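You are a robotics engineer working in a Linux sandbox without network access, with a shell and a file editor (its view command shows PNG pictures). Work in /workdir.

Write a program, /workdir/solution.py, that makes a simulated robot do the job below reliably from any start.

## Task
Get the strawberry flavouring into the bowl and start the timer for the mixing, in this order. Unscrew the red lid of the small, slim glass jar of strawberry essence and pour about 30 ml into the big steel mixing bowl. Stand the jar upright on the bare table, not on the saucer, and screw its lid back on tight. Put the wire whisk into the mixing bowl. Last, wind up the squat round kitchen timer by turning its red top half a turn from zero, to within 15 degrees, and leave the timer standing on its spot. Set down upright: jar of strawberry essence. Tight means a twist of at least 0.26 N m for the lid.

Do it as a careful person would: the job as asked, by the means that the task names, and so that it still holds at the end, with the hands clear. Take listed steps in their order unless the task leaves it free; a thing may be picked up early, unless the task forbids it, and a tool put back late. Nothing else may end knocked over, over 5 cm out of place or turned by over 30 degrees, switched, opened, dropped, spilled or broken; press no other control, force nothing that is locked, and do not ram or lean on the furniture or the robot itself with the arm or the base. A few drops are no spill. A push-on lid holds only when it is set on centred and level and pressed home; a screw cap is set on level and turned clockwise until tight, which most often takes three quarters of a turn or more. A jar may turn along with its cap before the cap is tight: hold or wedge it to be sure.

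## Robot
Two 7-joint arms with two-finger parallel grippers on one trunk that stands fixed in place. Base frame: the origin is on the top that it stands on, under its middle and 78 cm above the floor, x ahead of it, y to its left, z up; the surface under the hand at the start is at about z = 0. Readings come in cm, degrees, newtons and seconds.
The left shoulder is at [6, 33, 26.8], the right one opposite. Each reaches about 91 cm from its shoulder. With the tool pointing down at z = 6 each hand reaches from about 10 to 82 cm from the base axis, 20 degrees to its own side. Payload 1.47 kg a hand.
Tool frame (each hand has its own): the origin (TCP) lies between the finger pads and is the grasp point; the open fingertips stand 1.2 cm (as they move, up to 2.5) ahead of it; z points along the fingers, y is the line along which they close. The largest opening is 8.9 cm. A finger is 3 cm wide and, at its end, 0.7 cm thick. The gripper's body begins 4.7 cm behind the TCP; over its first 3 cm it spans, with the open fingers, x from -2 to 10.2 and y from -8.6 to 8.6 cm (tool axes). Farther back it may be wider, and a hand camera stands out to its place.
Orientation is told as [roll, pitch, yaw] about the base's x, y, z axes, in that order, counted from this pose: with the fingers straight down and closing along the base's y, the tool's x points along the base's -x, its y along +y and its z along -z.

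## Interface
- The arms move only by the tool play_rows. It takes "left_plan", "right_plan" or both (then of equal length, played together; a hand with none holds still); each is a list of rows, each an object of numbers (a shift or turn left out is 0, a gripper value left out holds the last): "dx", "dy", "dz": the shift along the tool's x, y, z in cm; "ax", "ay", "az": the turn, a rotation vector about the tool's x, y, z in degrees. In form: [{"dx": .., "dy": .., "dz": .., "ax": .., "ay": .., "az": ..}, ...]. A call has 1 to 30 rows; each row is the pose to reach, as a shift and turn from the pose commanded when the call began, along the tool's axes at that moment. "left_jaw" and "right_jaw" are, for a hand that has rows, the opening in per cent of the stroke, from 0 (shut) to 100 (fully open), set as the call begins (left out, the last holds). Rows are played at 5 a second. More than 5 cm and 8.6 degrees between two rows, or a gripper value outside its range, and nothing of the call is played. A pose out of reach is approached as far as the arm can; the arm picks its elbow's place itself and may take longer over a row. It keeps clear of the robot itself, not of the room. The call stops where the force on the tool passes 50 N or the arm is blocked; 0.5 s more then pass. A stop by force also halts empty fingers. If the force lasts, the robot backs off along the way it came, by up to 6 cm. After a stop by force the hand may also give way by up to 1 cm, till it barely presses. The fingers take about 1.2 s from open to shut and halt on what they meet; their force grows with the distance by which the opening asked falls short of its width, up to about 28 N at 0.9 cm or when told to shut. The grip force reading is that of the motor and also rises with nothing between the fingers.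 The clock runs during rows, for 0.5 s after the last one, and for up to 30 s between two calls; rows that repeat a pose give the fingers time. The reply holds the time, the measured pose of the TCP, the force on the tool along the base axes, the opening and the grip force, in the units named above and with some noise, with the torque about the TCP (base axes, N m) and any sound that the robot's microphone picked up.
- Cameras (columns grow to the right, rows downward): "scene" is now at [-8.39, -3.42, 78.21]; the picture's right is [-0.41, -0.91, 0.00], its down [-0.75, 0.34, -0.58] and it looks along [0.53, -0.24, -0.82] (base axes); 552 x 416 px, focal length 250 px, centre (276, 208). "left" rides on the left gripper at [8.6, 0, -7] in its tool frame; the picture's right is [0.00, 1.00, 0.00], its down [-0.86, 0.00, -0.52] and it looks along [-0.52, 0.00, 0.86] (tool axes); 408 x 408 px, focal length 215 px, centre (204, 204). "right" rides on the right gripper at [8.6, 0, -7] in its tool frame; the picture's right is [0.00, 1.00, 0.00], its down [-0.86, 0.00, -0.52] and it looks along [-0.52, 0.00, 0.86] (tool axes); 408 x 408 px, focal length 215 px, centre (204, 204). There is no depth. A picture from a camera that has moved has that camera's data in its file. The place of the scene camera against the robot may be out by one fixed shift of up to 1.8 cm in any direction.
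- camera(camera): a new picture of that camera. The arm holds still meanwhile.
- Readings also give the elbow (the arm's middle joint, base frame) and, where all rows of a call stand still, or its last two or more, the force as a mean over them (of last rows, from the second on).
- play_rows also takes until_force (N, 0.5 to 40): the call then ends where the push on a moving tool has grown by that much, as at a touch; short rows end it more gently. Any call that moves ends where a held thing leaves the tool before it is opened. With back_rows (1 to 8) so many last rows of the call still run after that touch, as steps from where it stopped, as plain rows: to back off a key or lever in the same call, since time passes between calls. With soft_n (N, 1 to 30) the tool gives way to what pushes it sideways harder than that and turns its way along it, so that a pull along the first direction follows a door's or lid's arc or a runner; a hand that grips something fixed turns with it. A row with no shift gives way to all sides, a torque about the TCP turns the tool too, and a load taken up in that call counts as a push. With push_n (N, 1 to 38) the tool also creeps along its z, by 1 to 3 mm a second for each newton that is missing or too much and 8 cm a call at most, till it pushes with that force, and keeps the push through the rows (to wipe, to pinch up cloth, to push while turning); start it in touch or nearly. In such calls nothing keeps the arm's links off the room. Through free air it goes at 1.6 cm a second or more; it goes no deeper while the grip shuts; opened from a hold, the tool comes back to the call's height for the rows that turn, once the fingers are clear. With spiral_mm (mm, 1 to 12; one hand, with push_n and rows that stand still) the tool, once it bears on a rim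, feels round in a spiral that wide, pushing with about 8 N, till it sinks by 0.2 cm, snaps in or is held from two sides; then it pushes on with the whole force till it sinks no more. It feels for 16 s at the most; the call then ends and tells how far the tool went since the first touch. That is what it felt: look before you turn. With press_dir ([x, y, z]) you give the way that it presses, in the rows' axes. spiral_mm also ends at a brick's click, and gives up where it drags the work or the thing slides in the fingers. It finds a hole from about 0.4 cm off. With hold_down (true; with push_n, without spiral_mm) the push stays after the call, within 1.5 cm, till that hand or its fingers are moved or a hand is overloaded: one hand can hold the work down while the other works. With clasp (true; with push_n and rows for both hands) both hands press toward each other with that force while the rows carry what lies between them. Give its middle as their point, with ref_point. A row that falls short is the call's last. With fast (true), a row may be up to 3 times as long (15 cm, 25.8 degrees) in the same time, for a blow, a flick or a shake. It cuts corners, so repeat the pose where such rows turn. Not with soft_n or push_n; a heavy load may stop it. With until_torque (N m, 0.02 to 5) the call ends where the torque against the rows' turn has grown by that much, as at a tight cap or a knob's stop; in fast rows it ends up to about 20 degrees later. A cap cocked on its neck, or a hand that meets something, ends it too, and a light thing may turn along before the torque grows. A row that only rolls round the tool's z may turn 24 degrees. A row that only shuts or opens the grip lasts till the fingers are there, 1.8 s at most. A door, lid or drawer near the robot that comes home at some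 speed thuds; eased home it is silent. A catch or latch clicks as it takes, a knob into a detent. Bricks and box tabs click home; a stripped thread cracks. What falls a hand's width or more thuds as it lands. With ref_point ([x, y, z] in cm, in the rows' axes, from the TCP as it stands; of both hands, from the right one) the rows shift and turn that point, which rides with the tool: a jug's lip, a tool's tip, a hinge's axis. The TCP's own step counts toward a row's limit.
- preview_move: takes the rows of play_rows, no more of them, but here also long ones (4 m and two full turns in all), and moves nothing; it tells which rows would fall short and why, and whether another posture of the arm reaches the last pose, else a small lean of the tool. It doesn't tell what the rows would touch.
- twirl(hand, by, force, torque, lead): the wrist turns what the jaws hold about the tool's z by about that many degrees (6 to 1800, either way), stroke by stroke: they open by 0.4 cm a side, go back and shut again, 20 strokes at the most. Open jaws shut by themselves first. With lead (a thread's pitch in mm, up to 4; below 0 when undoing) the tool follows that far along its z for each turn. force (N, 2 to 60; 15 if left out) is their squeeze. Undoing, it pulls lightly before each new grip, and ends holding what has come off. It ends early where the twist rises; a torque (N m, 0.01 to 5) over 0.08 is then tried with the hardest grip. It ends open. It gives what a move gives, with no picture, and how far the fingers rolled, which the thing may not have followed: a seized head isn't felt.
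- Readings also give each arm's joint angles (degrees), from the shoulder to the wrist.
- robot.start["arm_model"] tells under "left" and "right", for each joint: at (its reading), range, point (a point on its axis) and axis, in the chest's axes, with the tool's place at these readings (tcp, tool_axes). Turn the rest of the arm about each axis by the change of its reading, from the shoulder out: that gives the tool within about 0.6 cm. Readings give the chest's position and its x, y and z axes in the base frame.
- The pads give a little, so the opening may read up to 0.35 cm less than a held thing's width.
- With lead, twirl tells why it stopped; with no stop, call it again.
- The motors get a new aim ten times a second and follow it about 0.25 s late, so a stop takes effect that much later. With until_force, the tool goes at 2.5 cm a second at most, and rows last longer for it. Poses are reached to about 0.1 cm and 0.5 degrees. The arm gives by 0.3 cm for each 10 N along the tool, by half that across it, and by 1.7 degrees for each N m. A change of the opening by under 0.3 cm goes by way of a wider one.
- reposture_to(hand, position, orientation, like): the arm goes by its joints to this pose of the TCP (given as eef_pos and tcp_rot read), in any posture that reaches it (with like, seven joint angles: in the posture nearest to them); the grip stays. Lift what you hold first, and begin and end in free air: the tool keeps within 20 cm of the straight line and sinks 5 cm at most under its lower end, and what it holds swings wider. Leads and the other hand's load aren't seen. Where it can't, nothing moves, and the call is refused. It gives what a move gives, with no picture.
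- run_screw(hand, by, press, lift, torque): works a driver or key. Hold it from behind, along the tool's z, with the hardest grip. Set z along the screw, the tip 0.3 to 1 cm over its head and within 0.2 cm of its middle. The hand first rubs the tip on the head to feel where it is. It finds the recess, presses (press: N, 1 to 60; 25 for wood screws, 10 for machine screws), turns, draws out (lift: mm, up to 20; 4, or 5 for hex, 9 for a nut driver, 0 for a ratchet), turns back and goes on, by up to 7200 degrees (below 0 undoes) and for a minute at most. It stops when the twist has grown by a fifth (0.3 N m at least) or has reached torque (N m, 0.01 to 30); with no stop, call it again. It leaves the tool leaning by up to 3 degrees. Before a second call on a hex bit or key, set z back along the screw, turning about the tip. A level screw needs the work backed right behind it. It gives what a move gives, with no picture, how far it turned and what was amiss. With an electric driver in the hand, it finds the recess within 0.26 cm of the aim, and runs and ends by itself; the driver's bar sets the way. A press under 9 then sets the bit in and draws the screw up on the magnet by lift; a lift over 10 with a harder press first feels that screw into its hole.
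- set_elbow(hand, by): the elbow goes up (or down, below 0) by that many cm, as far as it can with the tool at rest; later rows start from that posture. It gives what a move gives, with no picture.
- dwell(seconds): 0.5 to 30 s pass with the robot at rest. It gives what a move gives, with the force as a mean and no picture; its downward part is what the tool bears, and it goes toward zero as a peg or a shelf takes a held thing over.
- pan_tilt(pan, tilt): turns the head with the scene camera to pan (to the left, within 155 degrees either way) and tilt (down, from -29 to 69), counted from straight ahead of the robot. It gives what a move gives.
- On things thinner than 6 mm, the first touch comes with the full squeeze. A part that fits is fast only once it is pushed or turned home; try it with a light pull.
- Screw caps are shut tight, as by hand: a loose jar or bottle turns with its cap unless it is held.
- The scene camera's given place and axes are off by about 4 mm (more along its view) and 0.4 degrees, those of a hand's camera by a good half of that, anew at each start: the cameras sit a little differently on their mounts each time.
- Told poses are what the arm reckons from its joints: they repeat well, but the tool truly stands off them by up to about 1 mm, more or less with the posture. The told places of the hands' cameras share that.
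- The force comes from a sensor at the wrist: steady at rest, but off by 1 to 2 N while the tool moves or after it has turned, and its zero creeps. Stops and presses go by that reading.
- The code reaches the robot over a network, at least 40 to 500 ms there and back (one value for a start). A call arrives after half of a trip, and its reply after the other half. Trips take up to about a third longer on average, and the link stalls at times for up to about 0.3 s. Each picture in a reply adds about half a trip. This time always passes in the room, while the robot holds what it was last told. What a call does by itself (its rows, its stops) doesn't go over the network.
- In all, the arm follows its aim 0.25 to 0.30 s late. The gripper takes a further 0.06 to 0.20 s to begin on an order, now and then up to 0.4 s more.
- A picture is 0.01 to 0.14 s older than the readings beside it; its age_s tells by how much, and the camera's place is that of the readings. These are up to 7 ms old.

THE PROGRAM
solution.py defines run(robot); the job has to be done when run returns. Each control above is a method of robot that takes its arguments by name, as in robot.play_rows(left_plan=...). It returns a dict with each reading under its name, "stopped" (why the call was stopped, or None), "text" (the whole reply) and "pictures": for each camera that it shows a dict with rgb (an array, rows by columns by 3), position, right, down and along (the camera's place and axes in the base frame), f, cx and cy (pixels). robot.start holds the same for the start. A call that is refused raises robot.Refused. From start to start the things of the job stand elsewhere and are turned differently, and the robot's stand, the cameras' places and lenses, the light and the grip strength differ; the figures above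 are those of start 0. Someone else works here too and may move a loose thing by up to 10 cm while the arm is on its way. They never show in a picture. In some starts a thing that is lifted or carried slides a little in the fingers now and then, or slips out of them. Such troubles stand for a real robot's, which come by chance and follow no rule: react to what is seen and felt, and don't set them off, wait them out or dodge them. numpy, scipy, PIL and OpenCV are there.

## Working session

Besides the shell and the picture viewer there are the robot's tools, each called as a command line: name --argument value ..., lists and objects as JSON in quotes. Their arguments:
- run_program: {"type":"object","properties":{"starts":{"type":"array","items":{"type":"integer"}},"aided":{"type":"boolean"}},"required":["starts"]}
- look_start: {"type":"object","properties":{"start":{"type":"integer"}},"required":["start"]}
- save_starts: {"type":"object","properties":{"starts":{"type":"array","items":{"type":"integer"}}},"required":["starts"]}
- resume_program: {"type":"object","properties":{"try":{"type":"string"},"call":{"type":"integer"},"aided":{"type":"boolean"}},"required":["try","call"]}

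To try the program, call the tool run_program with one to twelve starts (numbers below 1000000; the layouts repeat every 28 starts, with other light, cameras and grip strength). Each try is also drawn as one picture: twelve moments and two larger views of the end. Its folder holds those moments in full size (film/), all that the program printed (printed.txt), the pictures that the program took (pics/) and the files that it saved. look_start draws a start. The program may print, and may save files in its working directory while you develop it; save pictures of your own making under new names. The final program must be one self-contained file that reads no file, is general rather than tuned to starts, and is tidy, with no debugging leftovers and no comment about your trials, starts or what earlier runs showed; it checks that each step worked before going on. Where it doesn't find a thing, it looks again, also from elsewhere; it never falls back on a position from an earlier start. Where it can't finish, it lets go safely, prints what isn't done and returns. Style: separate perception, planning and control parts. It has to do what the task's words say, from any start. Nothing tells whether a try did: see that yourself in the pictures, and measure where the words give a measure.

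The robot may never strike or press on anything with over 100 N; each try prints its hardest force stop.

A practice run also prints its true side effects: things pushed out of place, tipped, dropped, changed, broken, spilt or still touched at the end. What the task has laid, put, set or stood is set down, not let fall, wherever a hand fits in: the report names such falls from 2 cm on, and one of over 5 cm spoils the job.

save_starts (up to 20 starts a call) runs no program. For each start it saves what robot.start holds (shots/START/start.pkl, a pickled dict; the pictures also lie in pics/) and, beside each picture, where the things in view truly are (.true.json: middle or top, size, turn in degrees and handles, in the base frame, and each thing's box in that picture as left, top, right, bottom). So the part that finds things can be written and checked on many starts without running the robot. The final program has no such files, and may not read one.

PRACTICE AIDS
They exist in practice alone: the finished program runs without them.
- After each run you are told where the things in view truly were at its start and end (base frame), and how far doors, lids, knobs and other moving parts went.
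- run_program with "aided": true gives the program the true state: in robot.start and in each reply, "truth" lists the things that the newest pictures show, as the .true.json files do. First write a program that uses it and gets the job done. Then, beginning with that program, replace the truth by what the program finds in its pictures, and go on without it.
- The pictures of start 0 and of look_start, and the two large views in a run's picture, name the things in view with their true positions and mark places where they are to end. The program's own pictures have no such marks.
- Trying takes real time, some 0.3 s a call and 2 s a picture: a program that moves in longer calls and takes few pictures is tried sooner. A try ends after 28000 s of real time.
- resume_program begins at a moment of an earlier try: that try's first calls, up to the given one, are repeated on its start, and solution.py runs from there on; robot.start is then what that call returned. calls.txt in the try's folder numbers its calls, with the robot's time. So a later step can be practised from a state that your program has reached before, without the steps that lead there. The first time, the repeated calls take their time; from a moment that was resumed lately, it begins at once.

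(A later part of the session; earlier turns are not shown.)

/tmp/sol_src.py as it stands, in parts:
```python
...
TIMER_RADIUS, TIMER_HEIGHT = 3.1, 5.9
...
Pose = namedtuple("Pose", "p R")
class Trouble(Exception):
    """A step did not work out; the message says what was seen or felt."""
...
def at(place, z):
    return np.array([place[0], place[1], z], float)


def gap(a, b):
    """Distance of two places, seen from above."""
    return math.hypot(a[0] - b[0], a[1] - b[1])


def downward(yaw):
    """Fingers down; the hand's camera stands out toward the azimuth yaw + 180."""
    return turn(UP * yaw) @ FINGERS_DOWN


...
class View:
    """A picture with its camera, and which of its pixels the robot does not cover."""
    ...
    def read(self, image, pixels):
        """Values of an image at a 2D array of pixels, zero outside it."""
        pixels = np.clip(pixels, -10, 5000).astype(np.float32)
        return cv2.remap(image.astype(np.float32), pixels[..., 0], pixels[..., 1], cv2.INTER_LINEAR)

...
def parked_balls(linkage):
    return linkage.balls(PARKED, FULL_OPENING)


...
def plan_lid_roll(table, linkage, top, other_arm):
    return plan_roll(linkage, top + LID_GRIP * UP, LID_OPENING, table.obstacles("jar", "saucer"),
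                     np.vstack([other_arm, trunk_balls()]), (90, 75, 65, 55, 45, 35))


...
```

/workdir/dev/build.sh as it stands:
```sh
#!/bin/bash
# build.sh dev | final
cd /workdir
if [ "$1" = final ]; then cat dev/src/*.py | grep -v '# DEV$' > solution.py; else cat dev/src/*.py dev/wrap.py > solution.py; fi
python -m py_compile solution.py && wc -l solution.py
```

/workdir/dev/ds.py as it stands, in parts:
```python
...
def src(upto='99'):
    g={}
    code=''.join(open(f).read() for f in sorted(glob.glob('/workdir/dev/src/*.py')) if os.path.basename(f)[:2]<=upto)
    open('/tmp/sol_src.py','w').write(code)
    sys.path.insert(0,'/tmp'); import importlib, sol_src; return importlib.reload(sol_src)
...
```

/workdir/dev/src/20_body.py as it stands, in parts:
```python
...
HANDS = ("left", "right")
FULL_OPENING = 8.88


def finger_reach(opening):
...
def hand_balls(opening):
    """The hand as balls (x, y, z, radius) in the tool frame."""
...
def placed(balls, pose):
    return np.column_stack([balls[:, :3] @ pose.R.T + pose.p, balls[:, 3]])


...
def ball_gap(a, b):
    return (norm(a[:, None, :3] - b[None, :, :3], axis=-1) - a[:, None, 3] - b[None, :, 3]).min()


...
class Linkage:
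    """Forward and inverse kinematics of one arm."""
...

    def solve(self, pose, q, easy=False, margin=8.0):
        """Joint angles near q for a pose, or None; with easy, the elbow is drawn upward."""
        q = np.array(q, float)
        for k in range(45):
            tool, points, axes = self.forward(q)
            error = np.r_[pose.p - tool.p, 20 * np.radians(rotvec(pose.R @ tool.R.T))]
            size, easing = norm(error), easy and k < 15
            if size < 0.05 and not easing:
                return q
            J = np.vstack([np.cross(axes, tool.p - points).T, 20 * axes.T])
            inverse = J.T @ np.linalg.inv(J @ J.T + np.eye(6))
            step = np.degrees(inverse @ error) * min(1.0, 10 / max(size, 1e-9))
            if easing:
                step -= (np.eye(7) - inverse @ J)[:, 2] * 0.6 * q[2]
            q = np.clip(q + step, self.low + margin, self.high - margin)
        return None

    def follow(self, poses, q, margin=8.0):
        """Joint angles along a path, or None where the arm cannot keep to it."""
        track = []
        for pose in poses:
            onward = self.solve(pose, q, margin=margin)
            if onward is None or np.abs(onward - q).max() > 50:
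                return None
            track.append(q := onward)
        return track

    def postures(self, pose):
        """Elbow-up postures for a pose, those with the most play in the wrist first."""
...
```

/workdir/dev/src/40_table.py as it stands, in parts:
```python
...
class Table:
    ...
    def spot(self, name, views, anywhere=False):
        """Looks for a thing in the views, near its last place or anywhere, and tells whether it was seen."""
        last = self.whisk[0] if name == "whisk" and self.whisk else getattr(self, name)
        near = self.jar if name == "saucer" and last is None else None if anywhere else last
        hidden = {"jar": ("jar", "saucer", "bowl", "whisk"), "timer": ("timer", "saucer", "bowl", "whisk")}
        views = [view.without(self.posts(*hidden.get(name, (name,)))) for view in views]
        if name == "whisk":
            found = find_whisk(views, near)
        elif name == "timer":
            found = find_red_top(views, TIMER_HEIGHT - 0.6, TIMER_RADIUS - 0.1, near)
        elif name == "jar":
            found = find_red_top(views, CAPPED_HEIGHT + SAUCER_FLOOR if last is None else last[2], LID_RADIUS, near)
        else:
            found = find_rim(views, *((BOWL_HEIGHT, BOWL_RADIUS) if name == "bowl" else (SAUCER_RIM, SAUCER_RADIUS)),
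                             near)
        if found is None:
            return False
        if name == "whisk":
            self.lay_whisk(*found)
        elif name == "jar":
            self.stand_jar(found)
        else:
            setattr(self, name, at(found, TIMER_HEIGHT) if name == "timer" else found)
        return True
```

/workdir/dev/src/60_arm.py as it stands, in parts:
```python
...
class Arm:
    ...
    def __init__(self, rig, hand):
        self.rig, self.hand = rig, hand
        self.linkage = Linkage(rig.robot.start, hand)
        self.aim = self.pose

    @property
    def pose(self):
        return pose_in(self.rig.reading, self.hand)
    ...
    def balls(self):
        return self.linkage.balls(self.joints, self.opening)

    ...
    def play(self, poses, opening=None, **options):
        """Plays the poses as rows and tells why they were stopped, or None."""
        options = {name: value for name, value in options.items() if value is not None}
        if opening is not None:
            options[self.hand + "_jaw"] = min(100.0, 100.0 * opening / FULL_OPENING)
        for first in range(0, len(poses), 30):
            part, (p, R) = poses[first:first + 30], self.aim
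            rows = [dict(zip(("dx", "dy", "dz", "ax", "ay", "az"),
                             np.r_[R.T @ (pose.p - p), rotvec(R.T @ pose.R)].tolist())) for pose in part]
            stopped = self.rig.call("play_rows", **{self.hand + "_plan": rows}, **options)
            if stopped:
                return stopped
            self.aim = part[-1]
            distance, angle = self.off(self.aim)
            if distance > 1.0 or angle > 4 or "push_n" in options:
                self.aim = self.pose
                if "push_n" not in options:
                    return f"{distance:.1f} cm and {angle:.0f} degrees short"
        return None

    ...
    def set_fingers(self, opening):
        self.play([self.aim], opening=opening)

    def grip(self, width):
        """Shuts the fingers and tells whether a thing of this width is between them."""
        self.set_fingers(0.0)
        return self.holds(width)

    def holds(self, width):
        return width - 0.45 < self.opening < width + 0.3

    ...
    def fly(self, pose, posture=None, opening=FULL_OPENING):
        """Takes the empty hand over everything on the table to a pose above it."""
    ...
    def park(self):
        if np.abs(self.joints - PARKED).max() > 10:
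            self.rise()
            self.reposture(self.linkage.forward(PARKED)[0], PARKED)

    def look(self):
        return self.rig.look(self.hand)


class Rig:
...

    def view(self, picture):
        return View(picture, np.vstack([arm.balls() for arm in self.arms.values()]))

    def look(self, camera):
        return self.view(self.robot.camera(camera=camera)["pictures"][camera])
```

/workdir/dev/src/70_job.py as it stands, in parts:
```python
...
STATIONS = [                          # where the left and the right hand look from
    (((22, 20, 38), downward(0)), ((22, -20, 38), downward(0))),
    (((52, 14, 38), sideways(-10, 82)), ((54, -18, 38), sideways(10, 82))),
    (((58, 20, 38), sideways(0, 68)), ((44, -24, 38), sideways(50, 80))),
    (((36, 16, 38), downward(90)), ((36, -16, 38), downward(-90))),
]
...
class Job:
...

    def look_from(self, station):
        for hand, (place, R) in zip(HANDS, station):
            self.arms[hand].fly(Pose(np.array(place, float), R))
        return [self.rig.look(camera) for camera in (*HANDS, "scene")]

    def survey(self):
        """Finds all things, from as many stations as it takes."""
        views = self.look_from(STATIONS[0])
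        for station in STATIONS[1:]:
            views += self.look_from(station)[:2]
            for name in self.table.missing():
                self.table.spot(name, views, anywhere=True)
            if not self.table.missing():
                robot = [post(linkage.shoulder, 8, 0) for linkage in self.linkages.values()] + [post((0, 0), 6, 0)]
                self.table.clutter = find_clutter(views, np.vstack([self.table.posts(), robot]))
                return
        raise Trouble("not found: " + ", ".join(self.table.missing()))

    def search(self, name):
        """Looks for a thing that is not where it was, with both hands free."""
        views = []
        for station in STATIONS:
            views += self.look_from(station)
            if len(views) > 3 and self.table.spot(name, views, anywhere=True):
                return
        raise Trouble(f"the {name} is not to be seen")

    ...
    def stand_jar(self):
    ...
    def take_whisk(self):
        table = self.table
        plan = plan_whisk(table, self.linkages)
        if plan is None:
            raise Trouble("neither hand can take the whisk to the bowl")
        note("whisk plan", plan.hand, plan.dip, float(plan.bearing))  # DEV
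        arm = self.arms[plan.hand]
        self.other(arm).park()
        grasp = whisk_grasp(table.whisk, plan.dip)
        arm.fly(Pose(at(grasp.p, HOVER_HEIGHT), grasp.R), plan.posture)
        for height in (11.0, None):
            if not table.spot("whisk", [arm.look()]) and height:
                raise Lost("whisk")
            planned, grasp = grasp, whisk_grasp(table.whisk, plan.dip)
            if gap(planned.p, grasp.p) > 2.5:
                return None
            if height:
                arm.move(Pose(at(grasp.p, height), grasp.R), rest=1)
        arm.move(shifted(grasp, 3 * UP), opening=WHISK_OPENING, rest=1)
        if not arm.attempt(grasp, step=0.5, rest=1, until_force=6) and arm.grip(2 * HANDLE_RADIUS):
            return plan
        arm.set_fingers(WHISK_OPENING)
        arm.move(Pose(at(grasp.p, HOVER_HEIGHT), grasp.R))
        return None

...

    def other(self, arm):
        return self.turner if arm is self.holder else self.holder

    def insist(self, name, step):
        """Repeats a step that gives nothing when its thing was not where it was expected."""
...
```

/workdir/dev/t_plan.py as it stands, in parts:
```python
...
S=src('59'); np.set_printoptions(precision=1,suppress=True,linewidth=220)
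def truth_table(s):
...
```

run_program --starts '[56,58,61,67]' --aided true

```text
start 56: the program ran to its end; ended at 89 s after 46 calls; force stops 1, the hardest at 65 N; side effects: essence jar is still touched; picture: runs/012_start56/film.png
truly, at the start (base frame, cm): jar of strawberry essence middle [30.0, -24.1, 5.6], turned -90.0 degrees; steel mixing bowl middle [54.0, -16.1, 6.3], turned -90.0 degrees; work table top [32.0, 25.0, 0.0], turned -90.0 degrees; whisk middle [55.0, 11.1, 2.7], turned 0.0 degrees; dial middle [13.1, -4.0, 4.8], turned to 0.0 degrees (shut 0.0, open 355.0); lid middle [30.0, -24.1, 10.1], turned -90.0 degrees; rose middle [39.8, -36.2, 4.0], turned -90.0 degrees; leafy cutting middle [39.9, -39.3, 4.3], turned -90.0 degrees; small glass middle [40.0, -37.0, 2.3], turned -90.0 degrees; saucer middle [30.0, -24.1, 1.0], turned -90.0 degrees; lid middle [70.5, 16.9, 26.8], turned -90.0 degrees; kitchen timer middle [13.1, -4.0, 1.7], turned 96.0 degrees
truly, at the end (base frame, cm): jar of strawberry essence middle [27.8, -3.2, 21.0], turned -89.0 degrees; steel mixing bowl middle [54.0, -16.1, 6.3], turned -90.0 degrees; work table top [32.0, 25.0, 0.0], turned -90.0 degrees; whisk middle [55.0, 11.1, 2.7], turned 0.0 degrees; dial middle [13.1, -4.0, 4.8], turned to 0.0 degrees (shut 0.0, open 355.0); lid middle [27.9, -3.4, 25.5], turned -89.0 degrees; kitchen timer middle [13.1, -4.0, 1.7], turned 96.0 degrees; saucer middle [30.0, -24.1, 1.0], turned -90.0 degrees; sieve middle [36.6, 24.5, 2.7], turned -146.0 degrees; glass plate middle [41.2, 26.3, 1.1], turned -90.0 degrees; rose middle [39.8, -36.2, 4.0], turned -90.0 degrees; small glass middle [40.0, -37.0, 2.3], turned -90.0 degrees; leafy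 cutting middle [39.9, -39.3, 4.3], turned -90.0 degrees
truly, parts that move: dial turns from 0 (shut) to 355 (open) degrees: 0 at the start, 0 to 0 on the way, 0 at the end
Stopped: the left hand did not get to its place (stopped in row 7 (left hand): the force on the tool passed its limit at 65 N (the readings are from after the stop) (hand on the other arm); the commanded pose is now the measured one). Not done: unscrew the lid; pour the essence; stand the jar; screw the lid on; put the whisk into the bowl; wind the timer.

start 58: the program ran to its end; ended at 87 s after 47 calls; force stops 1, the hardest at 68 N; side effects: essence jar is still touched; picture: runs/012_start58/film.png
truly, at the start (base frame, cm): jar of strawberry essence middle [32.7, -23.0, 5.6], turned -90.0 degrees; steel mixing bowl middle [56.7, -15.0, 6.3], turned -90.0 degrees; work table top [32.0, 20.0, 0.0], turned -90.0 degrees; whisk middle [57.6, 12.2, 2.7], turned 0.0 degrees; dial middle [29.1, -8.0, 4.8], turned to 0.0 degrees (shut 0.0, open 355.0); lid middle [32.7, -23.0, 10.1], turned -90.0 degrees; rose middle [39.8, -41.2, 4.0], turned -90.0 degrees; lid middle [73.2, 18.0, 26.8], turned -90.0 degrees; saucer middle [32.7, -23.0, 1.0], turned -90.0 degrees; leafy cutting middle [39.9, -44.3, 4.3], turned -90.0 degrees; kitchen timer middle [29.1, -8.0, 1.7], turned 120.0 degrees; small glass middle [40.0, -42.0, 2.3], turned -90.0 degrees
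truly, at the end (base frame, cm): jar of strawberry essence middle [13.8, 2.7, 20.8], turned -90.0 degrees; steel mixing bowl middle [56.7, -15.0, 6.3], turned -90.0 degrees; work table top [32.0, 20.0, 0.0], turned -90.0 degrees; lid middle [13.8, 2.6, 25.3], turned -90.0 degrees; kitchen timer middle [29.1, -8.0, 1.7], turned 120.0 degrees; saucer middle [32.7, -23.0, 1.0], turned -90.0 degrees; sieve middle [39.3, 25.6, 2.7], turned -146.0 degrees; glass plate middle [43.9, 27.4, 1.1], turned -90.0 degrees
truly, parts that move: dial turns from 0 (shut) to 355 (open) degrees: 0 at the start, 0 to 0 on the way, 0 at the end
Stopped: the left hand did not get to its place (stopped in row 6 (right hand): the force on the tool passed its limit at 68 N (the readings are from after the stop) (hand on the other arm); the commanded pose is now the measured one). Not done: unscrew the lid; pour the essence; stand the jar; screw the lid on; put the whisk into the bowl; wind the timer.

start 61: the program ran to its end; ended at 83 s after 46 calls; force stops 1, the hardest at 69 N; side effects: essence jar is still touched; picture: runs/012_start61/film.png
truly, at the start (base frame, cm): jar of strawberry essence middle [35.0, -24.3, 5.6], turned -90.0 degrees; steel mixing bowl middle [59.0, -16.3, 6.3], turned -90.0 degrees; work table top [37.0, 25.0, 0.0], turned -90.0 degrees; whisk middle [60.0, 11.0, 2.7], turned 0.0 degrees; dial middle [41.0, -8.6, 4.8], turned to 0.0 degrees (shut 0.0, open 355.0); lid middle [35.0, -24.3, 10.1], turned -90.0 degrees; lid middle [75.5, 16.7, 26.8], turned -90.0 degrees; rose middle [44.8, -36.2, 4.0], turned -90.0 degrees; saucer middle [35.0, -24.3, 1.0], turned -90.0 degrees; leafy cutting middle [44.9, -39.3, 4.3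], turned -90.0 degrees; kitchen timer middle [41.0, -8.6, 1.7], turned -171.0 degrees
truly, at the end (base frame, cm): jar of strawberry essence middle [23.3, -1.8, 20.9], turned -88.0 degrees; steel mixing bowl middle [59.0, -16.3, 6.3], turned -90.0 degrees; work table top [37.0, 25.0, 0.0], turned -90.0 degrees; dial middle [41.0, -8.6, 4.8], turned to 0.0 degrees (shut 0.0, open 355.0); lid middle [23.4, -1.9, 25.4], turned -88.0 degrees; saucer middle [35.0, -24.3, 1.0], turned -90.0 degrees; sieve middle [41.6, 24.3, 2.7], turned -146.0 degrees; glass plate middle [46.2, 26.1, 1.1], turned -90.0 degrees; rose middle [44.8, -36.2, 4.0], turned -90.0 degrees
truly, parts that move: dial turns from 0 (shut) to 355 (open) degrees: 0 at the start, 0 to 0 on the way, 0 at the end
Stopped: the left hand did not get to its place (stopped in row 6 (left hand): the force on the tool passed its limit at 69 N (the readings are from after the stop) (hand on the other arm); the commanded pose is now the measured one). Not done: unscrew the lid; pour the essence; stand the jar; screw the lid on; put the whisk into the bowl; wind the timer.

start 67: the program ran to its end; ended at 26 s after 15 calls; force stops 0; side effects: none; picture: runs/012_start67/film.png
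truly, at the start (base frame, cm): jar of strawberry essence middle [25.6, -23.0, 5.6], turned -90.0 degrees; steel mixing bowl middle [58.6, -21.4, 6.3], turned -76.0 degrees; work table top [32.0, 20.0, 0.0], turned -90.0 degrees; whisk middle [50.5, 12.2, 2.7], turned 0.0 degrees; dial middle [21.7, 0.7, 4.8], turned to 0.0 degrees (shut 0.0, open 355.0); lid middle [66.1, 18.0, 26.8], turned -90.0 degrees; sunflower oil bottle middle [66.1, 18.0, 13.7], turned -90.0 degrees; lid middle [25.6, -23.0, 10.1], turned -90.0 degrees; dish of oil middle [62.6, 5.0, 2.3], turned -90.0 degrees; lid middle [67.1, 30.0, 9.5], turned -100.0 degrees; sieve middle [32.2, 25.6, 2.7], turned -146.0 degrees; glass plate middle [36.8, 27.4, 1.1], turned -90.0 degrees; salt jar middle [67.1, 30.0, 5.0], turned -100.0 degrees; lid middle [64.6, 38.0, 9.5], turned -85.0 degrees
truly, at the end (base frame, cm): jar of strawberry essence middle [25.6, -23.0, 5.6], turned -90.0 degrees; steel mixing bowl middle [58.6, -21.4, 6.3], turned -76.0 degrees; work table top [32.0, 20.0, 0.0], turned -90.0 degrees; whisk middle [50.5, 12.2, 2.7], turned 0.0 degrees; dial middle [21.7, 0.7, 4.8], turned to 0.0 degrees (shut 0.0, open 355.0); lid middle [66.1, 18.0, 26.8], turned -90.0 degrees; sieve middle [32.2, 25.6, 2.7], turned -146.0 degrees; lid middle [64.6, 38.0, 9.5], turned -85.0 degrees; glass plate middle [36.8, 27.4, 1.1], turned -90.0 degrees; lid middle [67.1, 30.0, 9.5], turned -100.0 degrees; spoon middle [35.6, 51.5, 0.9], turned 6.0 degrees; lid middle [25.6, -23.0, 10.1], turned -90.0 degrees; pastry brush middle [55.6, 42.0, 0.6], turned -90.0 degrees; baking powder jar middle [64.6, 38.0, 5.0], turned -85.0 degrees; sunflower oil bottle middle [66.1, 18.0, 13.7], turned -90.0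 degrees; rose middle [39.8, -41.2, 4.0], turned -90.0 degrees
truly, parts that move: dial turns from 0 (shut) to 355 (open) degrees: 0 at the start, 0 to 0 on the way, 0 at the end
Stopped: no room to take the jar by its lid. Not done: unscrew the lid; pour the essence; stand the jar; screw the lid on; put the whisk into the bowl; wind the timer.
```

```bash
cd /workdir; cut -c1-210 runs/012_start56/log.txt | grep -v "    T " | tail -62; echo; tail -12 runs/012_start67/log.txt | cut -c1-200
```

```text
8 10.7 repo  L [52.03,13.99,38.06] [0.0,8.2,170.0] w8.89 g0.1 F[-0.3,-0.4,3.7] M[0.06,0.04,0.0] q[21,-2,2,96,-2,78,14]
9 11.8 play {'left_jaw': 100.0} L [51.95,14.06,37.91] [0.0,8.1,170.0] w8.89 g0.0 F[-0.2,-0.8,3.3] M[0.12,0.05,0.01] q[21,-2,2,97,-2,78,13]
10 15.6 repo  R [54.02,-17.98,38.01] [-0.1,7.9,-170.1] w8.89 g0.0 F[0.2,1.7,-0.2] M[-0.25,0.04,-0.05] q[18,-1,0,95,-1,78,8]
11 16.8 play {'right_jaw': 100.0} R [54.01,-17.98,38.01] [-0.1,8.0,-170.0] w8.89 g0.0 F[0.1,1.5,0.0] M[-0.22,0.04,-0.04] q[18,-1,0,95,-1,78,8]
12 pic left
13 pic right
14 pic scene
  . red top 5.30 [13.25 -4.5   5.3 ] 0.93
  . red top 11.00 [ 29.75 -24.25  11.  ] 0.72
  . rim 7.50 [ 29.85 -24.15   2.  ] 0.56 0.27531537
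  . rim 12.90 [ 54.  -16.2  12.5] 0.59 0.2368665
  . whisk [46.95 10.87  1.4 ] 8 1.43
  . STEP unscrew the lid
15 28.4 repo  L [39.71,36.69,37.12] [-0.4,-0.2,179.3] w8.89 g0.0 F[0.1,-0.6,3.3] M[0.08,0.03,-0.01] q[76,-53,-46,115,-37,105,33]
  . roll [ 29.75 -24.25  11.3 ] 90 199.82 5.56
16 30.8 repo  R [29.69,-24.27,33.99] [0.2,0.0,-115.3] w8.89 g0.1 F[0.4,1.2,-0.1] M[-0.17,0.08,-0.01] q[20,-44,0,135,0,89,-45]
17 32.5 play {'right_jaw': 69.82} R [29.72,-24.19,20.99] [-0.2,0.2,-114.8] w6.2 g0.0 F[0.2,1.4,-0.1] M[-0.2,0.06,-0.01] q[20,-45,0,157,0,68,-45]
18 pic right
  . fit top [ 30.08 -24.55  10.4 ] -0.04 0.01 43
19 34.7 play  R [29.77,-24.22,21.01] [0.1,-0.2,154.9] w6.2 g0.2 F[0.3,1.5,-0.1] M[-0.22,0.07,-0.01] q[-2,-47,19,156,14,70,31]
20 pic right
  . fit top [ 29.54 -24.16  10.4 ] -0.05 0.01 43
  . centred jar [ 30.01 -24.08  10.4 ] 0.48
21 36.0 play  R [30.01,-24.07,20.99] [0.1,-0.2,155.0] w6.2 g0.0 F[0.1,1.5,0.0] M[-0.22,0.03,-0.01] q[-2,-46,19,156,14,70,32]
22 37.5 play  R [29.97,-24.02,14.13] [0.1,-0.2,155.0] w6.2 g0.0 F[0.5,1.5,-0.1] M[-0.23,0.08,0.01] q[0,-41,22,164,18,56,32]
23 pic right
  . fit top [ 29.38 -24.12  10.4 ] -0.03 0.01 43
24 40.4 play {'until_force': 6} R [29.98,-24.01,11.11] [0.1,-0.2,155.0] w6.2 g0.0 F[-0.16,0.11,-0.06] M[0.0,-0.04,-0.01] q[0,-36,24,167,19,48,32]
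  . roll [27.5 -7.  11.3] 45 367.87 1.08
  . roll [26.  -8.5 11.3] 45 368.18 1.09
  . roll [27.5 -4.  11.3] 55 365.94 1.22
  . hold [27.5 -4.   0. ] -160 4 55.00 3.37
25 44.2 play {'right_jaw': 0.0} R [29.99,-24.01,11.13] [0.0,-0.2,155.0] w3.87 g26.7 F[-0.29,0.0,0.16] M[0.0,-0.05,0.0] q[0,-36,24,167,19,48,32]
26 48.5 play  R [27.46,-3.94,14.51] [0.1,-0.2,155.0] w3.87 g27.8 F[-0.3,-0.1,-2.2] M[0.01,-0.04,-0.01] q[3,-21,50,146,21,51,62]
27 53.7 play {'until_force': 3.0} R [27.42,-3.97,10.51] [0.1,-0.2,155.0] w3.87 g27.2 F[0.1,0.0,-1.7] M[0.0,0.02,-0.01] q[0,-15,54,149,18,42,65]
    STOP stopped in row 22 (right hand): the force on the tool changed by as much as was asked; the commanded pose now lies on the row's line, as far along as 
28 55.2 play {'right_jaw': 69.82} R [27.44,-3.93,10.51] [0.1,-0.2,155.0] w6.2 g0.1 F[-0.01,0.12,-0.38] M[-0.03,-0.01,-0.01] q[0,-15,54,148,18,42,65]
29 56.8 play  R [27.44,-3.95,20.96] [-0.1,-0.2,155.0] w6.2 g0.0 F[0.3,0.2,0.1] M[-0.03,0.04,-0.01] q[5,-28,44,139,21,64,60]
30 58.5 play  R [27.47,-4.02,34.0] [0.0,-0.2,154.9] w6.2 g0.0 F[0.3,-0.1,0.2] M[0.01,0.05,-0.01] q[5,-30,36,120,18,85,61]
31 61.0 repo  R [39.76,-36.82,37.15] [0.2,-0.4,-179.1] w6.2 g0.1 F[0.0,0.1,0.2] M[-0.03,0.0,0.0] q[77,-53,-46,115,-37,105,33]
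32 65.2 repo  L [31.05,-2.7,33.94] [0.2,77.9,20.2] w8.89 g0.0 F[-0.9,-1.0,0.6] M[0.07,-0.12,-0.1] q[29,22,-3,94,56,122,-131]
33 66.5 play {'left_jaw': 81.08} L [31.04,-2.7,26.23] [0.0,78.2,19.8] w7.19 g0.0 F[-1.1,-0.9,0.8] M[0.07,-0.17,-0.07] q[29,28,-2,98,53,116,-139]
34 68.2 play  L [31.02,-2.77,14.19] [0.0,78.2,19.9] w7.19 g0.1 F[-0.8,-0.8,0.7] M[0.05,-0.14,-0.07] q[29,40,0,99,50,106,-149]
35 pic left
  . fit top [27.51 -4.07 10.4 ] -0.07 0.01 43
36 73.0 play {'until_force': 8} L [31.01,-2.74,5.26] [0.1,78.1,20.0] w7.19 g0.0 F[-0.1,-0.3,0.1] M[0.01,-0.01,-0.03] q[29,51,-1,95,49,101,-155]
37 pic left
  . fit top [27.51 -4.12 10.4 ] -0.03 0.01 34
38 75.7 play {'until_force': 8} L [28.21,-3.77,5.21] [0.2,78.1,20.2] w7.19 g0.0 F[0.27,-0.08,-0.15] M[-0.01,0.05,-0.04] q[31,48,1,100,50,98,-155]
39 77.8 play {'left_jaw': 0.0} L [28.22,-3.78,5.21] [0.4,78.1,20.3] w4.2 g27.3 F[0.23,-0.16,-0.05] M[0.01,0.03,-0.02] q[31,48,1,100,50,98,-155]
40 pic left
  . roll [27.5 -4.  11.3] 55 365.94 1.25
41 83.0 repo  R [27.52,-3.98,33.96] [0.0,0.1,33.3] w6.2 g0.0 F[0.2,-2.0,0.3] M[0.31,0.01,0.02] q[54,-23,0,121,0,82,-160]
42 84.7 play {'right_jaw': 58.56} R [27.54,-4.03,21.05] [0.0,0.1,33.3] w5.19 g0.1 F[0.0,-1.7,0.3] M[0.26,-0.03,0.01] q[54,-20,0,140,0,60,-160]
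43 pic right
  . red top 10.40 [27.25 -4.5  10.4 ] 0.72
44 86.5 play  R [27.52,-4.02,21.01] [0.0,0.1,-21.3] w5.19 g0.1 F[0.0,-1.2,0.1] M[0.18,-0.01,0.02] q[45,-20,7,140,3,60,-108]
45 pic right
  . red top 10.40 [26.75 -3.   10.4 ] 0.64
46 88.8 play  L [28.59,-2.99,21.33] [9.7,77.3,30.2] w4.2 g27.4 F[0.9,4.1,-6.4] M[-0.08,-0.05,0.07] q[28,28,1,105,51,108,-142]
    STOP stopped in row 7 (left hand): the force on the tool passed its limit at 65 N (the readings are from after the stop) (hand on the other arm); the comma
    TEXT ['stops so far: 1, the hardest at 65 N']

    T lid [64.6, 38.0, 9.5] -85.0 0
    T lid [25.6, -23.0, 10.1] -90.0 0
  . red top 5.30 [21.25  0.5   5.3 ] 0.81
  . red top 11.00 [ 25.25 -23.25  11.  ] 0.60
  . rim 7.50 [ 25.75 -23.15   2.  ] 0.55 0.33087793
  . rim 12.90 [ 58.8 -21.4  12.5] 0.57 0.2294088
  . whisk [43.   11.38  1.4 ] 8 1.44
  . STEP unscrew the lid
15 25.8 repo  L [39.75,36.76,37.16] [-0.2,-0.2,179.3] w8.89 g0.0 F[-0.5,-0.6,0.4] M[0.11,-0.08,-0.01] q[76,-53,-46,115,-37,105,33]
    T lid [64.6, 38.0, 9.5] -85.0 0
    T lid [67.1, 30.0, 9.5] -100.0 0
    T lid [25.6, -23.0, 10.1] -90.0 0
```

```bash
cd /workdir; export OMP_NUM_THREADS=1; python - <<'E'
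def sub(f,*pairs):
    p='/workdir/dev/src/'+f; s=open(p).read()
    for a,b in zip(pairs[::2],pairs[1::2]):
        assert s.count(a)==1,(s.count(a),a)
        s=s.replace(a,b)
    open(p,'w').write(s)
open('/workdir/dev/ed.py','w').write('''def sub(f,*pairs):
    p='/workdir/dev/src/'+f; s=open(p).read()
    for a,b in zip(pairs[::2],pairs[1::2]):
        assert s.count(a)==1,(s.count(a),a)
        s=s.replace(a,b)
    open(p,'w').write(s)
def cut(f,a,b,new):
    p='/workdir/dev/src/'+f; s=open(p).read(); i=s.index(a); j=len(s) if b is None else s.index(b,i+1)
    open(p,'w').write(s[:i]+new+s[j:])
''')
sub('20_body.py','def solve(self, pose, q, easy=False, margin=8.0):','def solve(self, pose, q, easy=False):',
 'q = np.clip(q + step, self.low + margin, self.high - margin)','q = np.clip(q + step, self.low + JOINT_MARGIN, self.high - JOINT_MARGIN)',
 'def follow(self, poses, q, margin=8.0):','def follow(self, poses, q):','self.solve(pose, q, margin=margin)','self.solve(pose, q)',
 'FULL_OPENING = 8.88\n','FULL_OPENING = 8.88\nJOINT_MARGIN = np.array([8, 8, 8, 2, 8, 8, 8])\n')
sub('40_table.py','''        else:
            setattr(self, name, at(found, TIMER_HEIGHT) if name == "timer" else found)
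''','''        else:
            setattr(self, name, at(found, TIMER_HEIGHT) if name == "timer" else found)
        if name == "saucer" and self.jar is not None:
            self.stand_jar(self.jar)
''')
sub('60_arm.py','''        self.aim = self.pose

    @property
    def pose(''','''        self.aim, self.loaded = self.pose, False

    @property
    def other(self):
        return next(arm for arm in self.rig.arms.values() if arm is not self)

    @property
    def pose(''',
'''        if opening is not None:
            options[''','''        hand, other = hand_balls(self.opening), self.other.balls()
        if min(ball_gap(placed(hand, pose), other) for pose in poses) < -0.5:
            return "the other arm is in the way"
        if opening is not None:
            self.loaded = False
            options[''',
'''        self.set_fingers(0.0)
        return self.holds(width)
''','''        self.set_fingers(0.0)
        self.loaded = self.holds(width)
        return self.loaded
''','''    def look(self):
        return self.rig.look(self.hand)
''','''    def look(self):
        """The view from this hand. The other arm is left in it, as it may be behind what is looked at."""
        return self.rig.look(self.hand, [self])
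''')
s=open('dev/src/60_arm.py').read(); i=s.index('    def view(self, picture)')
open('dev/src/60_arm.py','w').write(s[:i]+'''    def look(self, camera, hiding=None):
        picture = self.robot.camera(camera=camera)["pictures"][camera]
        return View(picture, np.vstack([arm.balls() for arm in hiding or self.arms.values()]))

''')
sub('70_job.py','''        for hand, (place, R) in zip(HANDS, station):
            self.arms[hand].fly(Pose(np.array(place, float), R))
        return [self.rig.look(camera) for camera in (*HANDS, "scene")]
''','''        for hand, (place, R) in zip(HANDS, station):
            self.arms[hand].fly(Pose(np.array(place, float), R))
        return [self.rig.look(camera) for camera in cameras]
''','def look_from(self, station):','def look_from(self, station, cameras=HANDS):',
'views = self.look_from(STATIONS[0])','views = self.look_from(STATIONS[0], (*HANDS, "scene"))','self.look_from(station)[:2]','self.look_from(station)',
'''        views = []
        for station in STATIONS:
            views += self.look_from(station)
            if len(views) > 3 and''','''        if any(arm.loaded for arm in self.arms.values()):
            raise Trouble(f"the {name} is not to be seen")
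        views = []
        for station in STATIONS:
            views += self.look_from(station, (*HANDS, "scene"))
            if len(views) > 3 and''',
'self.other(arm).park()\n        grasp','arm.other.park()\n        grasp','self.other(arm).park()','arm.other.park()',
'''    def other(self, arm):
        return self.turner if arm is self.holder else self.holder

''','')
E
dev/build.sh dev; cat > /tmp/d.py <<'E'
import sys; sys.path.insert(0,'/workdir/dev')
from t_plan import *
for s in range(28):
    st,tb,_=truth_table(s); L={h:S.Linkage(st,h) for h in S.HANDS}
    r=S.plan_lid_roll(tb,L['right'],tb.jar,S.parked_balls(L['left']))
    d=S.gap(tb.jar,L['right'].shoulder)
    if d<25 or not r: print(s,round(d,1),r, L['right'].postures(S.Pose(tb.jar+[0,0,.7],S.downward(200))))
E
python /tmp/d.py
```

```text
1379 solution.py
7 24.7 Roll(first=np.float64(238.57458287568537), last=np.float64(148.57458287568537), posture=array([ 13.3, -46.4,   0.7, 157.6,   0.5,  68.9, -45. ])) [array([ 13.4, -37.5,   0.8, 169. ,   0.6,  48.6,  -6.4])]
8 24.6 Roll(first=np.float64(248.420410697994), last=np.float64(158.420410697994), posture=array([ 23.2, -46.8,   0.7, 157.7,   0.5,  69. , -45. ])) [array([ 23.2, -37.9,   0.9, 169.2,   0.7,  48.8,   3.4])]
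9 23.8 Roll(first=np.float64(249.26313495680301), last=np.float64(159.26313495680301), posture=array([ 24. , -49. ,   0.7, 158.8,   0.6,  70.2, -45. ])) [array([ 24. , -40.4,   1. , 170.5,   0.8,  49.9,   4.2])]
11 22.0 Roll(first=np.float64(251.31550562168613), last=np.float64(161.31550562168613), posture=array([ 26. , -54.1,   0.8, 161. ,   0.7,  73.1, -45. ])) [array([ 26.1, -46.5,   1.1, 173.5,   1. ,  53.1,   6.3])]
12 24.6 Roll(first=np.float64(237.5897671259033), last=np.float64(147.5897671259033), posture=array([ 12.3, -46.7,   0.7, 157.7,   0.5,  69. , -45. ])) [array([ 12.5, -37.8,   0.7, 169.1,   0.6,  48.7,  -7.4])]
15 24.6 Roll(first=np.float64(237.22624031136365), last=np.float64(147.22624031136365), posture=array([ 12. , -46.8,   0.7, 157.7,   0.5,  69. , -45. ])) [array([ 12.1, -37.9,   0.7, 169.2,   0.6,  48.7,  -7.7])]
16 24.8 Roll(first=np.float64(239.41942044629803), last=np.float64(149.41942044629803), posture=array([ 14.2, -46.1,   0.7, 157.4,   0.5,  68.7, -45. ])) [array([ 14.3, -37.2,   0.8, 168.8,   0.6,  48.4,  -5.5])]
17 23.5 Roll(first=np.float64(249.50202238193273), last=np.float64(159.50202238193273), posture=array([ 24.2, -49.7,   0.8, 159.1,   0.6,  70.5, -45. ])) [array([ 24.3, -41.2,   1. , 171. ,   0.8,  50.3,   4.5])]
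19 23.1 Roll(first=np.float64(250.0805700197385), last=np.float64(160.0805700197385), posture=array([ 24.8, -50.9,   0.8, 159.7,   0.6,  71.2, -45. ])) [array([ 24.8, -42.6,   1. , 171.6,   0.9,  51. ,   5. ])]
24 22.5 Roll(first=np.float64(250.75252825171518), last=np.float64(160.75252825171518), posture=array([ 25.5, -52.7,   0.8, 160.5,   0.7,  72.3, -45. ])) [array([ 25.5, -44.9,   1.1, 172.7,   1. ,  52.2,   5.7])]
```

run_program --starts '[56,58,61,67]' --aided true

```text
start 56: the program ran to its end; ended at 318 s after 173 calls; force stops 0; side effects: none; picture: runs/013_start56/film.png
truly, at the start (base frame, cm): jar of strawberry essence middle [30.0, -24.1, 5.6], turned -90.0 degrees; steel mixing bowl middle [54.0, -16.1, 6.3], turned -90.0 degrees; work table top [32.0, 25.0, 0.0], turned -90.0 degrees; whisk middle [55.0, 11.1, 2.7], turned 0.0 degrees; dial middle [13.1, -4.0, 4.8], turned to 0.0 degrees (shut 0.0, open 355.0); lid middle [30.0, -24.1, 10.1], turned -90.0 degrees; rose middle [39.8, -36.2, 4.0], turned -90.0 degrees; leafy cutting middle [39.9, -39.3, 4.3], turned -90.0 degrees; small glass middle [40.0, -37.0, 2.3], turned -90.0 degrees; saucer middle [30.0, -24.1, 1.0], turned -90.0 degrees; lid middle [70.5, 16.9, 26.8], turned -90.0 degrees; kitchen timer middle [13.1, -4.0, 1.7], turned 96.0 degrees
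truly, at the end (base frame, cm): jar of strawberry essence middle [27.5, -4.0, 5.0], turned -89.0 degrees; steel mixing bowl middle [54.0, -16.1, 6.3], turned -90.0 degrees; work table top [32.0, 25.0, 0.0], turned -90.0 degrees; whisk middle [48.7, -16.0, 9.8], turned -7.0 degrees; dial middle [13.1, -4.0, 4.8], turned to 0.0 degrees (shut 0.0, open 355.0); lid middle [27.5, -4.0, 9.5], turned -79.0 degrees; kitchen timer middle [13.1, -4.0, 1.7], turned 96.0 degrees; rose middle [39.8, -36.2, 4.0], turned -90.0 degrees; leafy cutting middle [39.9, -39.3, 4.3], turned -90.0 degrees; saucer middle [30.0, -24.1, 1.0], turned -90.0 degrees; small glass middle [40.0, -37.0, 2.3], turned -90.0 degrees; sieve middle [36.6, 24.5, 2.7], turned -146.0 degrees
truly, parts that move: dial turns from 0 (shut) to 355 (open) degrees: 0 at the start, 0 to 0 on the way, 0 at the end
Stopped: play_rows was refused (row 1 steps farther than a row can; nothing moved). Not done: wind the timer.

start 58: the program ran to its end; ended at 334 s after 186 calls; force stops 0; side effects: none; picture: runs/013_start58/film.png
truly, at the start (base frame, cm): jar of strawberry essence middle [32.7, -23.0, 5.6], turned -90.0 degrees; steel mixing bowl middle [56.7, -15.0, 6.3], turned -90.0 degrees; work table top [32.0, 20.0, 0.0], turned -90.0 degrees; whisk middle [57.6, 12.2, 2.7], turned 0.0 degrees; dial middle [29.1, -8.0, 4.8], turned to 0.0 degrees (shut 0.0, open 355.0); lid middle [32.7, -23.0, 10.1], turned -90.0 degrees; rose middle [39.8, -41.2, 4.0], turned -90.0 degrees; lid middle [73.2, 18.0, 26.8], turned -90.0 degrees; saucer middle [32.7, -23.0, 1.0], turned -90.0 degrees; leafy cutting middle [39.9, -44.3, 4.3], turned -90.0 degrees; kitchen timer middle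 [29.1, -8.0, 1.7], turned 120.0 degrees; small glass middle [40.0, -42.0, 2.3], turned -90.0 degrees
truly, at the end (base frame, cm): jar of strawberry essence middle [14.0, 2.0, 5.0], turned -91.0 degrees; steel mixing bowl middle [56.7, -15.0, 6.3], turned -90.0 degrees; work table top [32.0, 20.0, 0.0], turned -90.0 degrees; dial middle [29.4, -7.9, 4.8], turned to 177.4 degrees (shut 0.0, open 355.0); lid middle [14.0, 2.0, 9.5], turned -55.0 degrees; kitchen timer middle [29.4, -7.9, 1.7], turned 116.0 degrees; sieve middle [39.3, 25.6, 2.7], turned -146.0 degrees; saucer middle [32.7, -23.0, 1.0], turned -90.0 degrees; glass plate middle [43.9, 27.4, 1.1], turned -90.0 degrees; lid middle [73.2, 18.0, 26.8], turned -90.0 degrees; spoon middle [42.7, 51.5, 0.9], turned 6.0 degrees; lid middle [71.7, 38.0, 9.5], turned -85.0 degrees; egg middle [25.2, 58.6, 3.1], turned -87.0 degrees; teaspoon middle [45.7, 58.5, 0.7], turned -6.0 degrees; pastry brush middle [62.7, 42.0, 0.6], turned -90.0 degrees; measuring cup middle [24.6, 63.7, 2.9], turned 106.0 degrees
truly, parts that move: dial turns from 0 (shut) to 355 (open) degrees: 0 at the start, 0 to 178 on the way, 177.4 at the end

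start 61: the program ran to its end; ended at 346 s after 182 calls; force stops 0; side effects: none; picture: runs/013_start61/film.png
truly, at the start (base frame, cm): jar of strawberry essence middle [35.0, -24.3, 5.6], turned -90.0 degrees; steel mixing bowl middle [59.0, -16.3, 6.3], turned -90.0 degrees; work table top [37.0, 25.0, 0.0], turned -90.0 degrees; whisk middle [60.0, 11.0, 2.7], turned 0.0 degrees; dial middle [41.0, -8.6, 4.8], turned to 0.0 degrees (shut 0.0, open 355.0); lid middle [35.0, -24.3, 10.1], turned -90.0 degrees; lid middle [75.5, 16.7, 26.8], turned -90.0 degrees; rose middle [44.8, -36.2, 4.0], turned -90.0 degrees; saucer middle [35.0, -24.3, 1.0], turned -90.0 degrees; leafy cutting middle [44.9, -39.3, 4.3], turned -90.0 degrees; kitchen timer middle [41.0, -8.6, 1.7], turned -171.0 degrees
truly, at the end (base frame, cm): jar of strawberry essence middle [23.2, -2.6, 5.0], turned -88.0 degrees; steel mixing bowl middle [59.0, -16.3, 6.3], turned -90.0 degrees; work table top [37.0, 25.0, 0.0], turned -90.0 degrees; dial middle [41.2, -8.7, 4.8], turned to 120.0 degrees (shut 0.0, open 355.0); kitchen timer middle [41.2, -8.7, 1.7], turned -172.0 degrees; saucer middle [35.0, -24.3, 1.0], turned -90.0 degrees; lid middle [23.2, -2.6, 9.5], turned -27.0 degrees; rose middle [44.8, -36.2, 4.0], turned -90.0 degrees; small glass middle [45.0, -37.0, 2.3], turned -90.0 degrees; leafy cutting middle [44.9, -39.3, 4.3], turned -90.0 degrees; dish of oil middle [72.0, 3.7, 2.3], turned -90.0 degrees; sieve middle [41.6, 24.3, 2.7], turned -146.0 degrees; glass plate middle [46.2, 26.1, 1.1], turned -90.0 degrees; spoon middle [45.0, 50.2, 0.9], turned 6.0 degrees; egg middle [27.5, 57.3, 3.1], turned -87.0 degrees; lid middle [75.5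, 16.7, 26.8], turned -90.0 degrees
truly, parts that move: dial turns from 0 (shut) to 355 (open) degrees: 0 at the start, 0 to 120.1 on the way, 120 at the end
Stopped: play_rows was refused (row 1 steps farther than a row can; nothing moved). Not done: wind the timer.

start 67: the program ran to its end; ended at 284 s after 173 calls; force stops 0; side effects: none; picture: runs/013_start67/film.png
truly, at the start (base frame, cm): jar of strawberry essence middle [25.6, -23.0, 5.6], turned -90.0 degrees; steel mixing bowl middle [58.6, -21.4, 6.3], turned -76.0 degrees; work table top [32.0, 20.0, 0.0], turned -90.0 degrees; whisk middle [50.5, 12.2, 2.7], turned 0.0 degrees; dial middle [21.7, 0.7, 4.8], turned to 0.0 degrees (shut 0.0, open 355.0); lid middle [66.1, 18.0, 26.8], turned -90.0 degrees; sunflower oil bottle middle [66.1, 18.0, 13.7], turned -90.0 degrees; lid middle [25.6, -23.0, 10.1], turned -90.0 degrees; dish of oil middle [62.6, 5.0, 2.3], turned -90.0 degrees; lid middle [67.1, 30.0, 9.5], turned -100.0 degrees; sieve middle [32.2, 25.6, 2.7], turned -146.0 degrees; glass plate middle [36.8, 27.4, 1.1], turned -90.0 degrees; salt jar middle [67.1, 30.0, 5.0], turned -100.0 degrees; lid middle [64.6, 38.0, 9.5], turned -85.0 degrees
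truly, at the end (base frame, cm): jar of strawberry essence middle [35.1, -14.4, 5.0], turned -93.0 degrees; steel mixing bowl middle [58.6, -21.4, 6.3], turned -76.0 degrees; work table top [32.0, 20.0, 0.0], turned -90.0 degrees; whisk middle [53.6, -23.2, 9.8], turned 12.0 degrees; dial middle [21.7, 0.7, 4.8], turned to 0.0 degrees (shut 0.0, open 355.0); kitchen timer middle [21.7, 0.7, 1.7], turned -111.0 degrees; lid middle [35.1, -14.4, 9.5], turned -81.0 degrees; saucer middle [25.6, -23.0, 1.0], turned -90.0 degrees; lid middle [66.1, 18.0, 26.8], turned -90.0 degrees; sieve middle [32.2, 25.6, 2.7], turned -146.0 degrees; lid middle [64.6, 38.0, 9.5], turned -85.0 degrees; glass plate middle [36.8, 27.4, 1.1], turned -90.0 degrees; lid middle [67.1, 30.0, 9.5], turned -100.0 degrees; spoon middle [35.6, 51.5, 0.9], turned 6.0 degrees; pastry brush middle [55.6, 42.0, 0.6], turned -90.0 degrees; baking powder jar middle [64.6, 38.0, 5.0], turned -85.0 degrees
truly, parts that move: dial turns from 0 (shut) to 355 (open) degrees: 0 at the start, 0 to 0 on the way, 0 at the end
Stopped: play_rows was refused (row 1 steps farther than a row can; nothing moved). Not done: wind the timer.
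```

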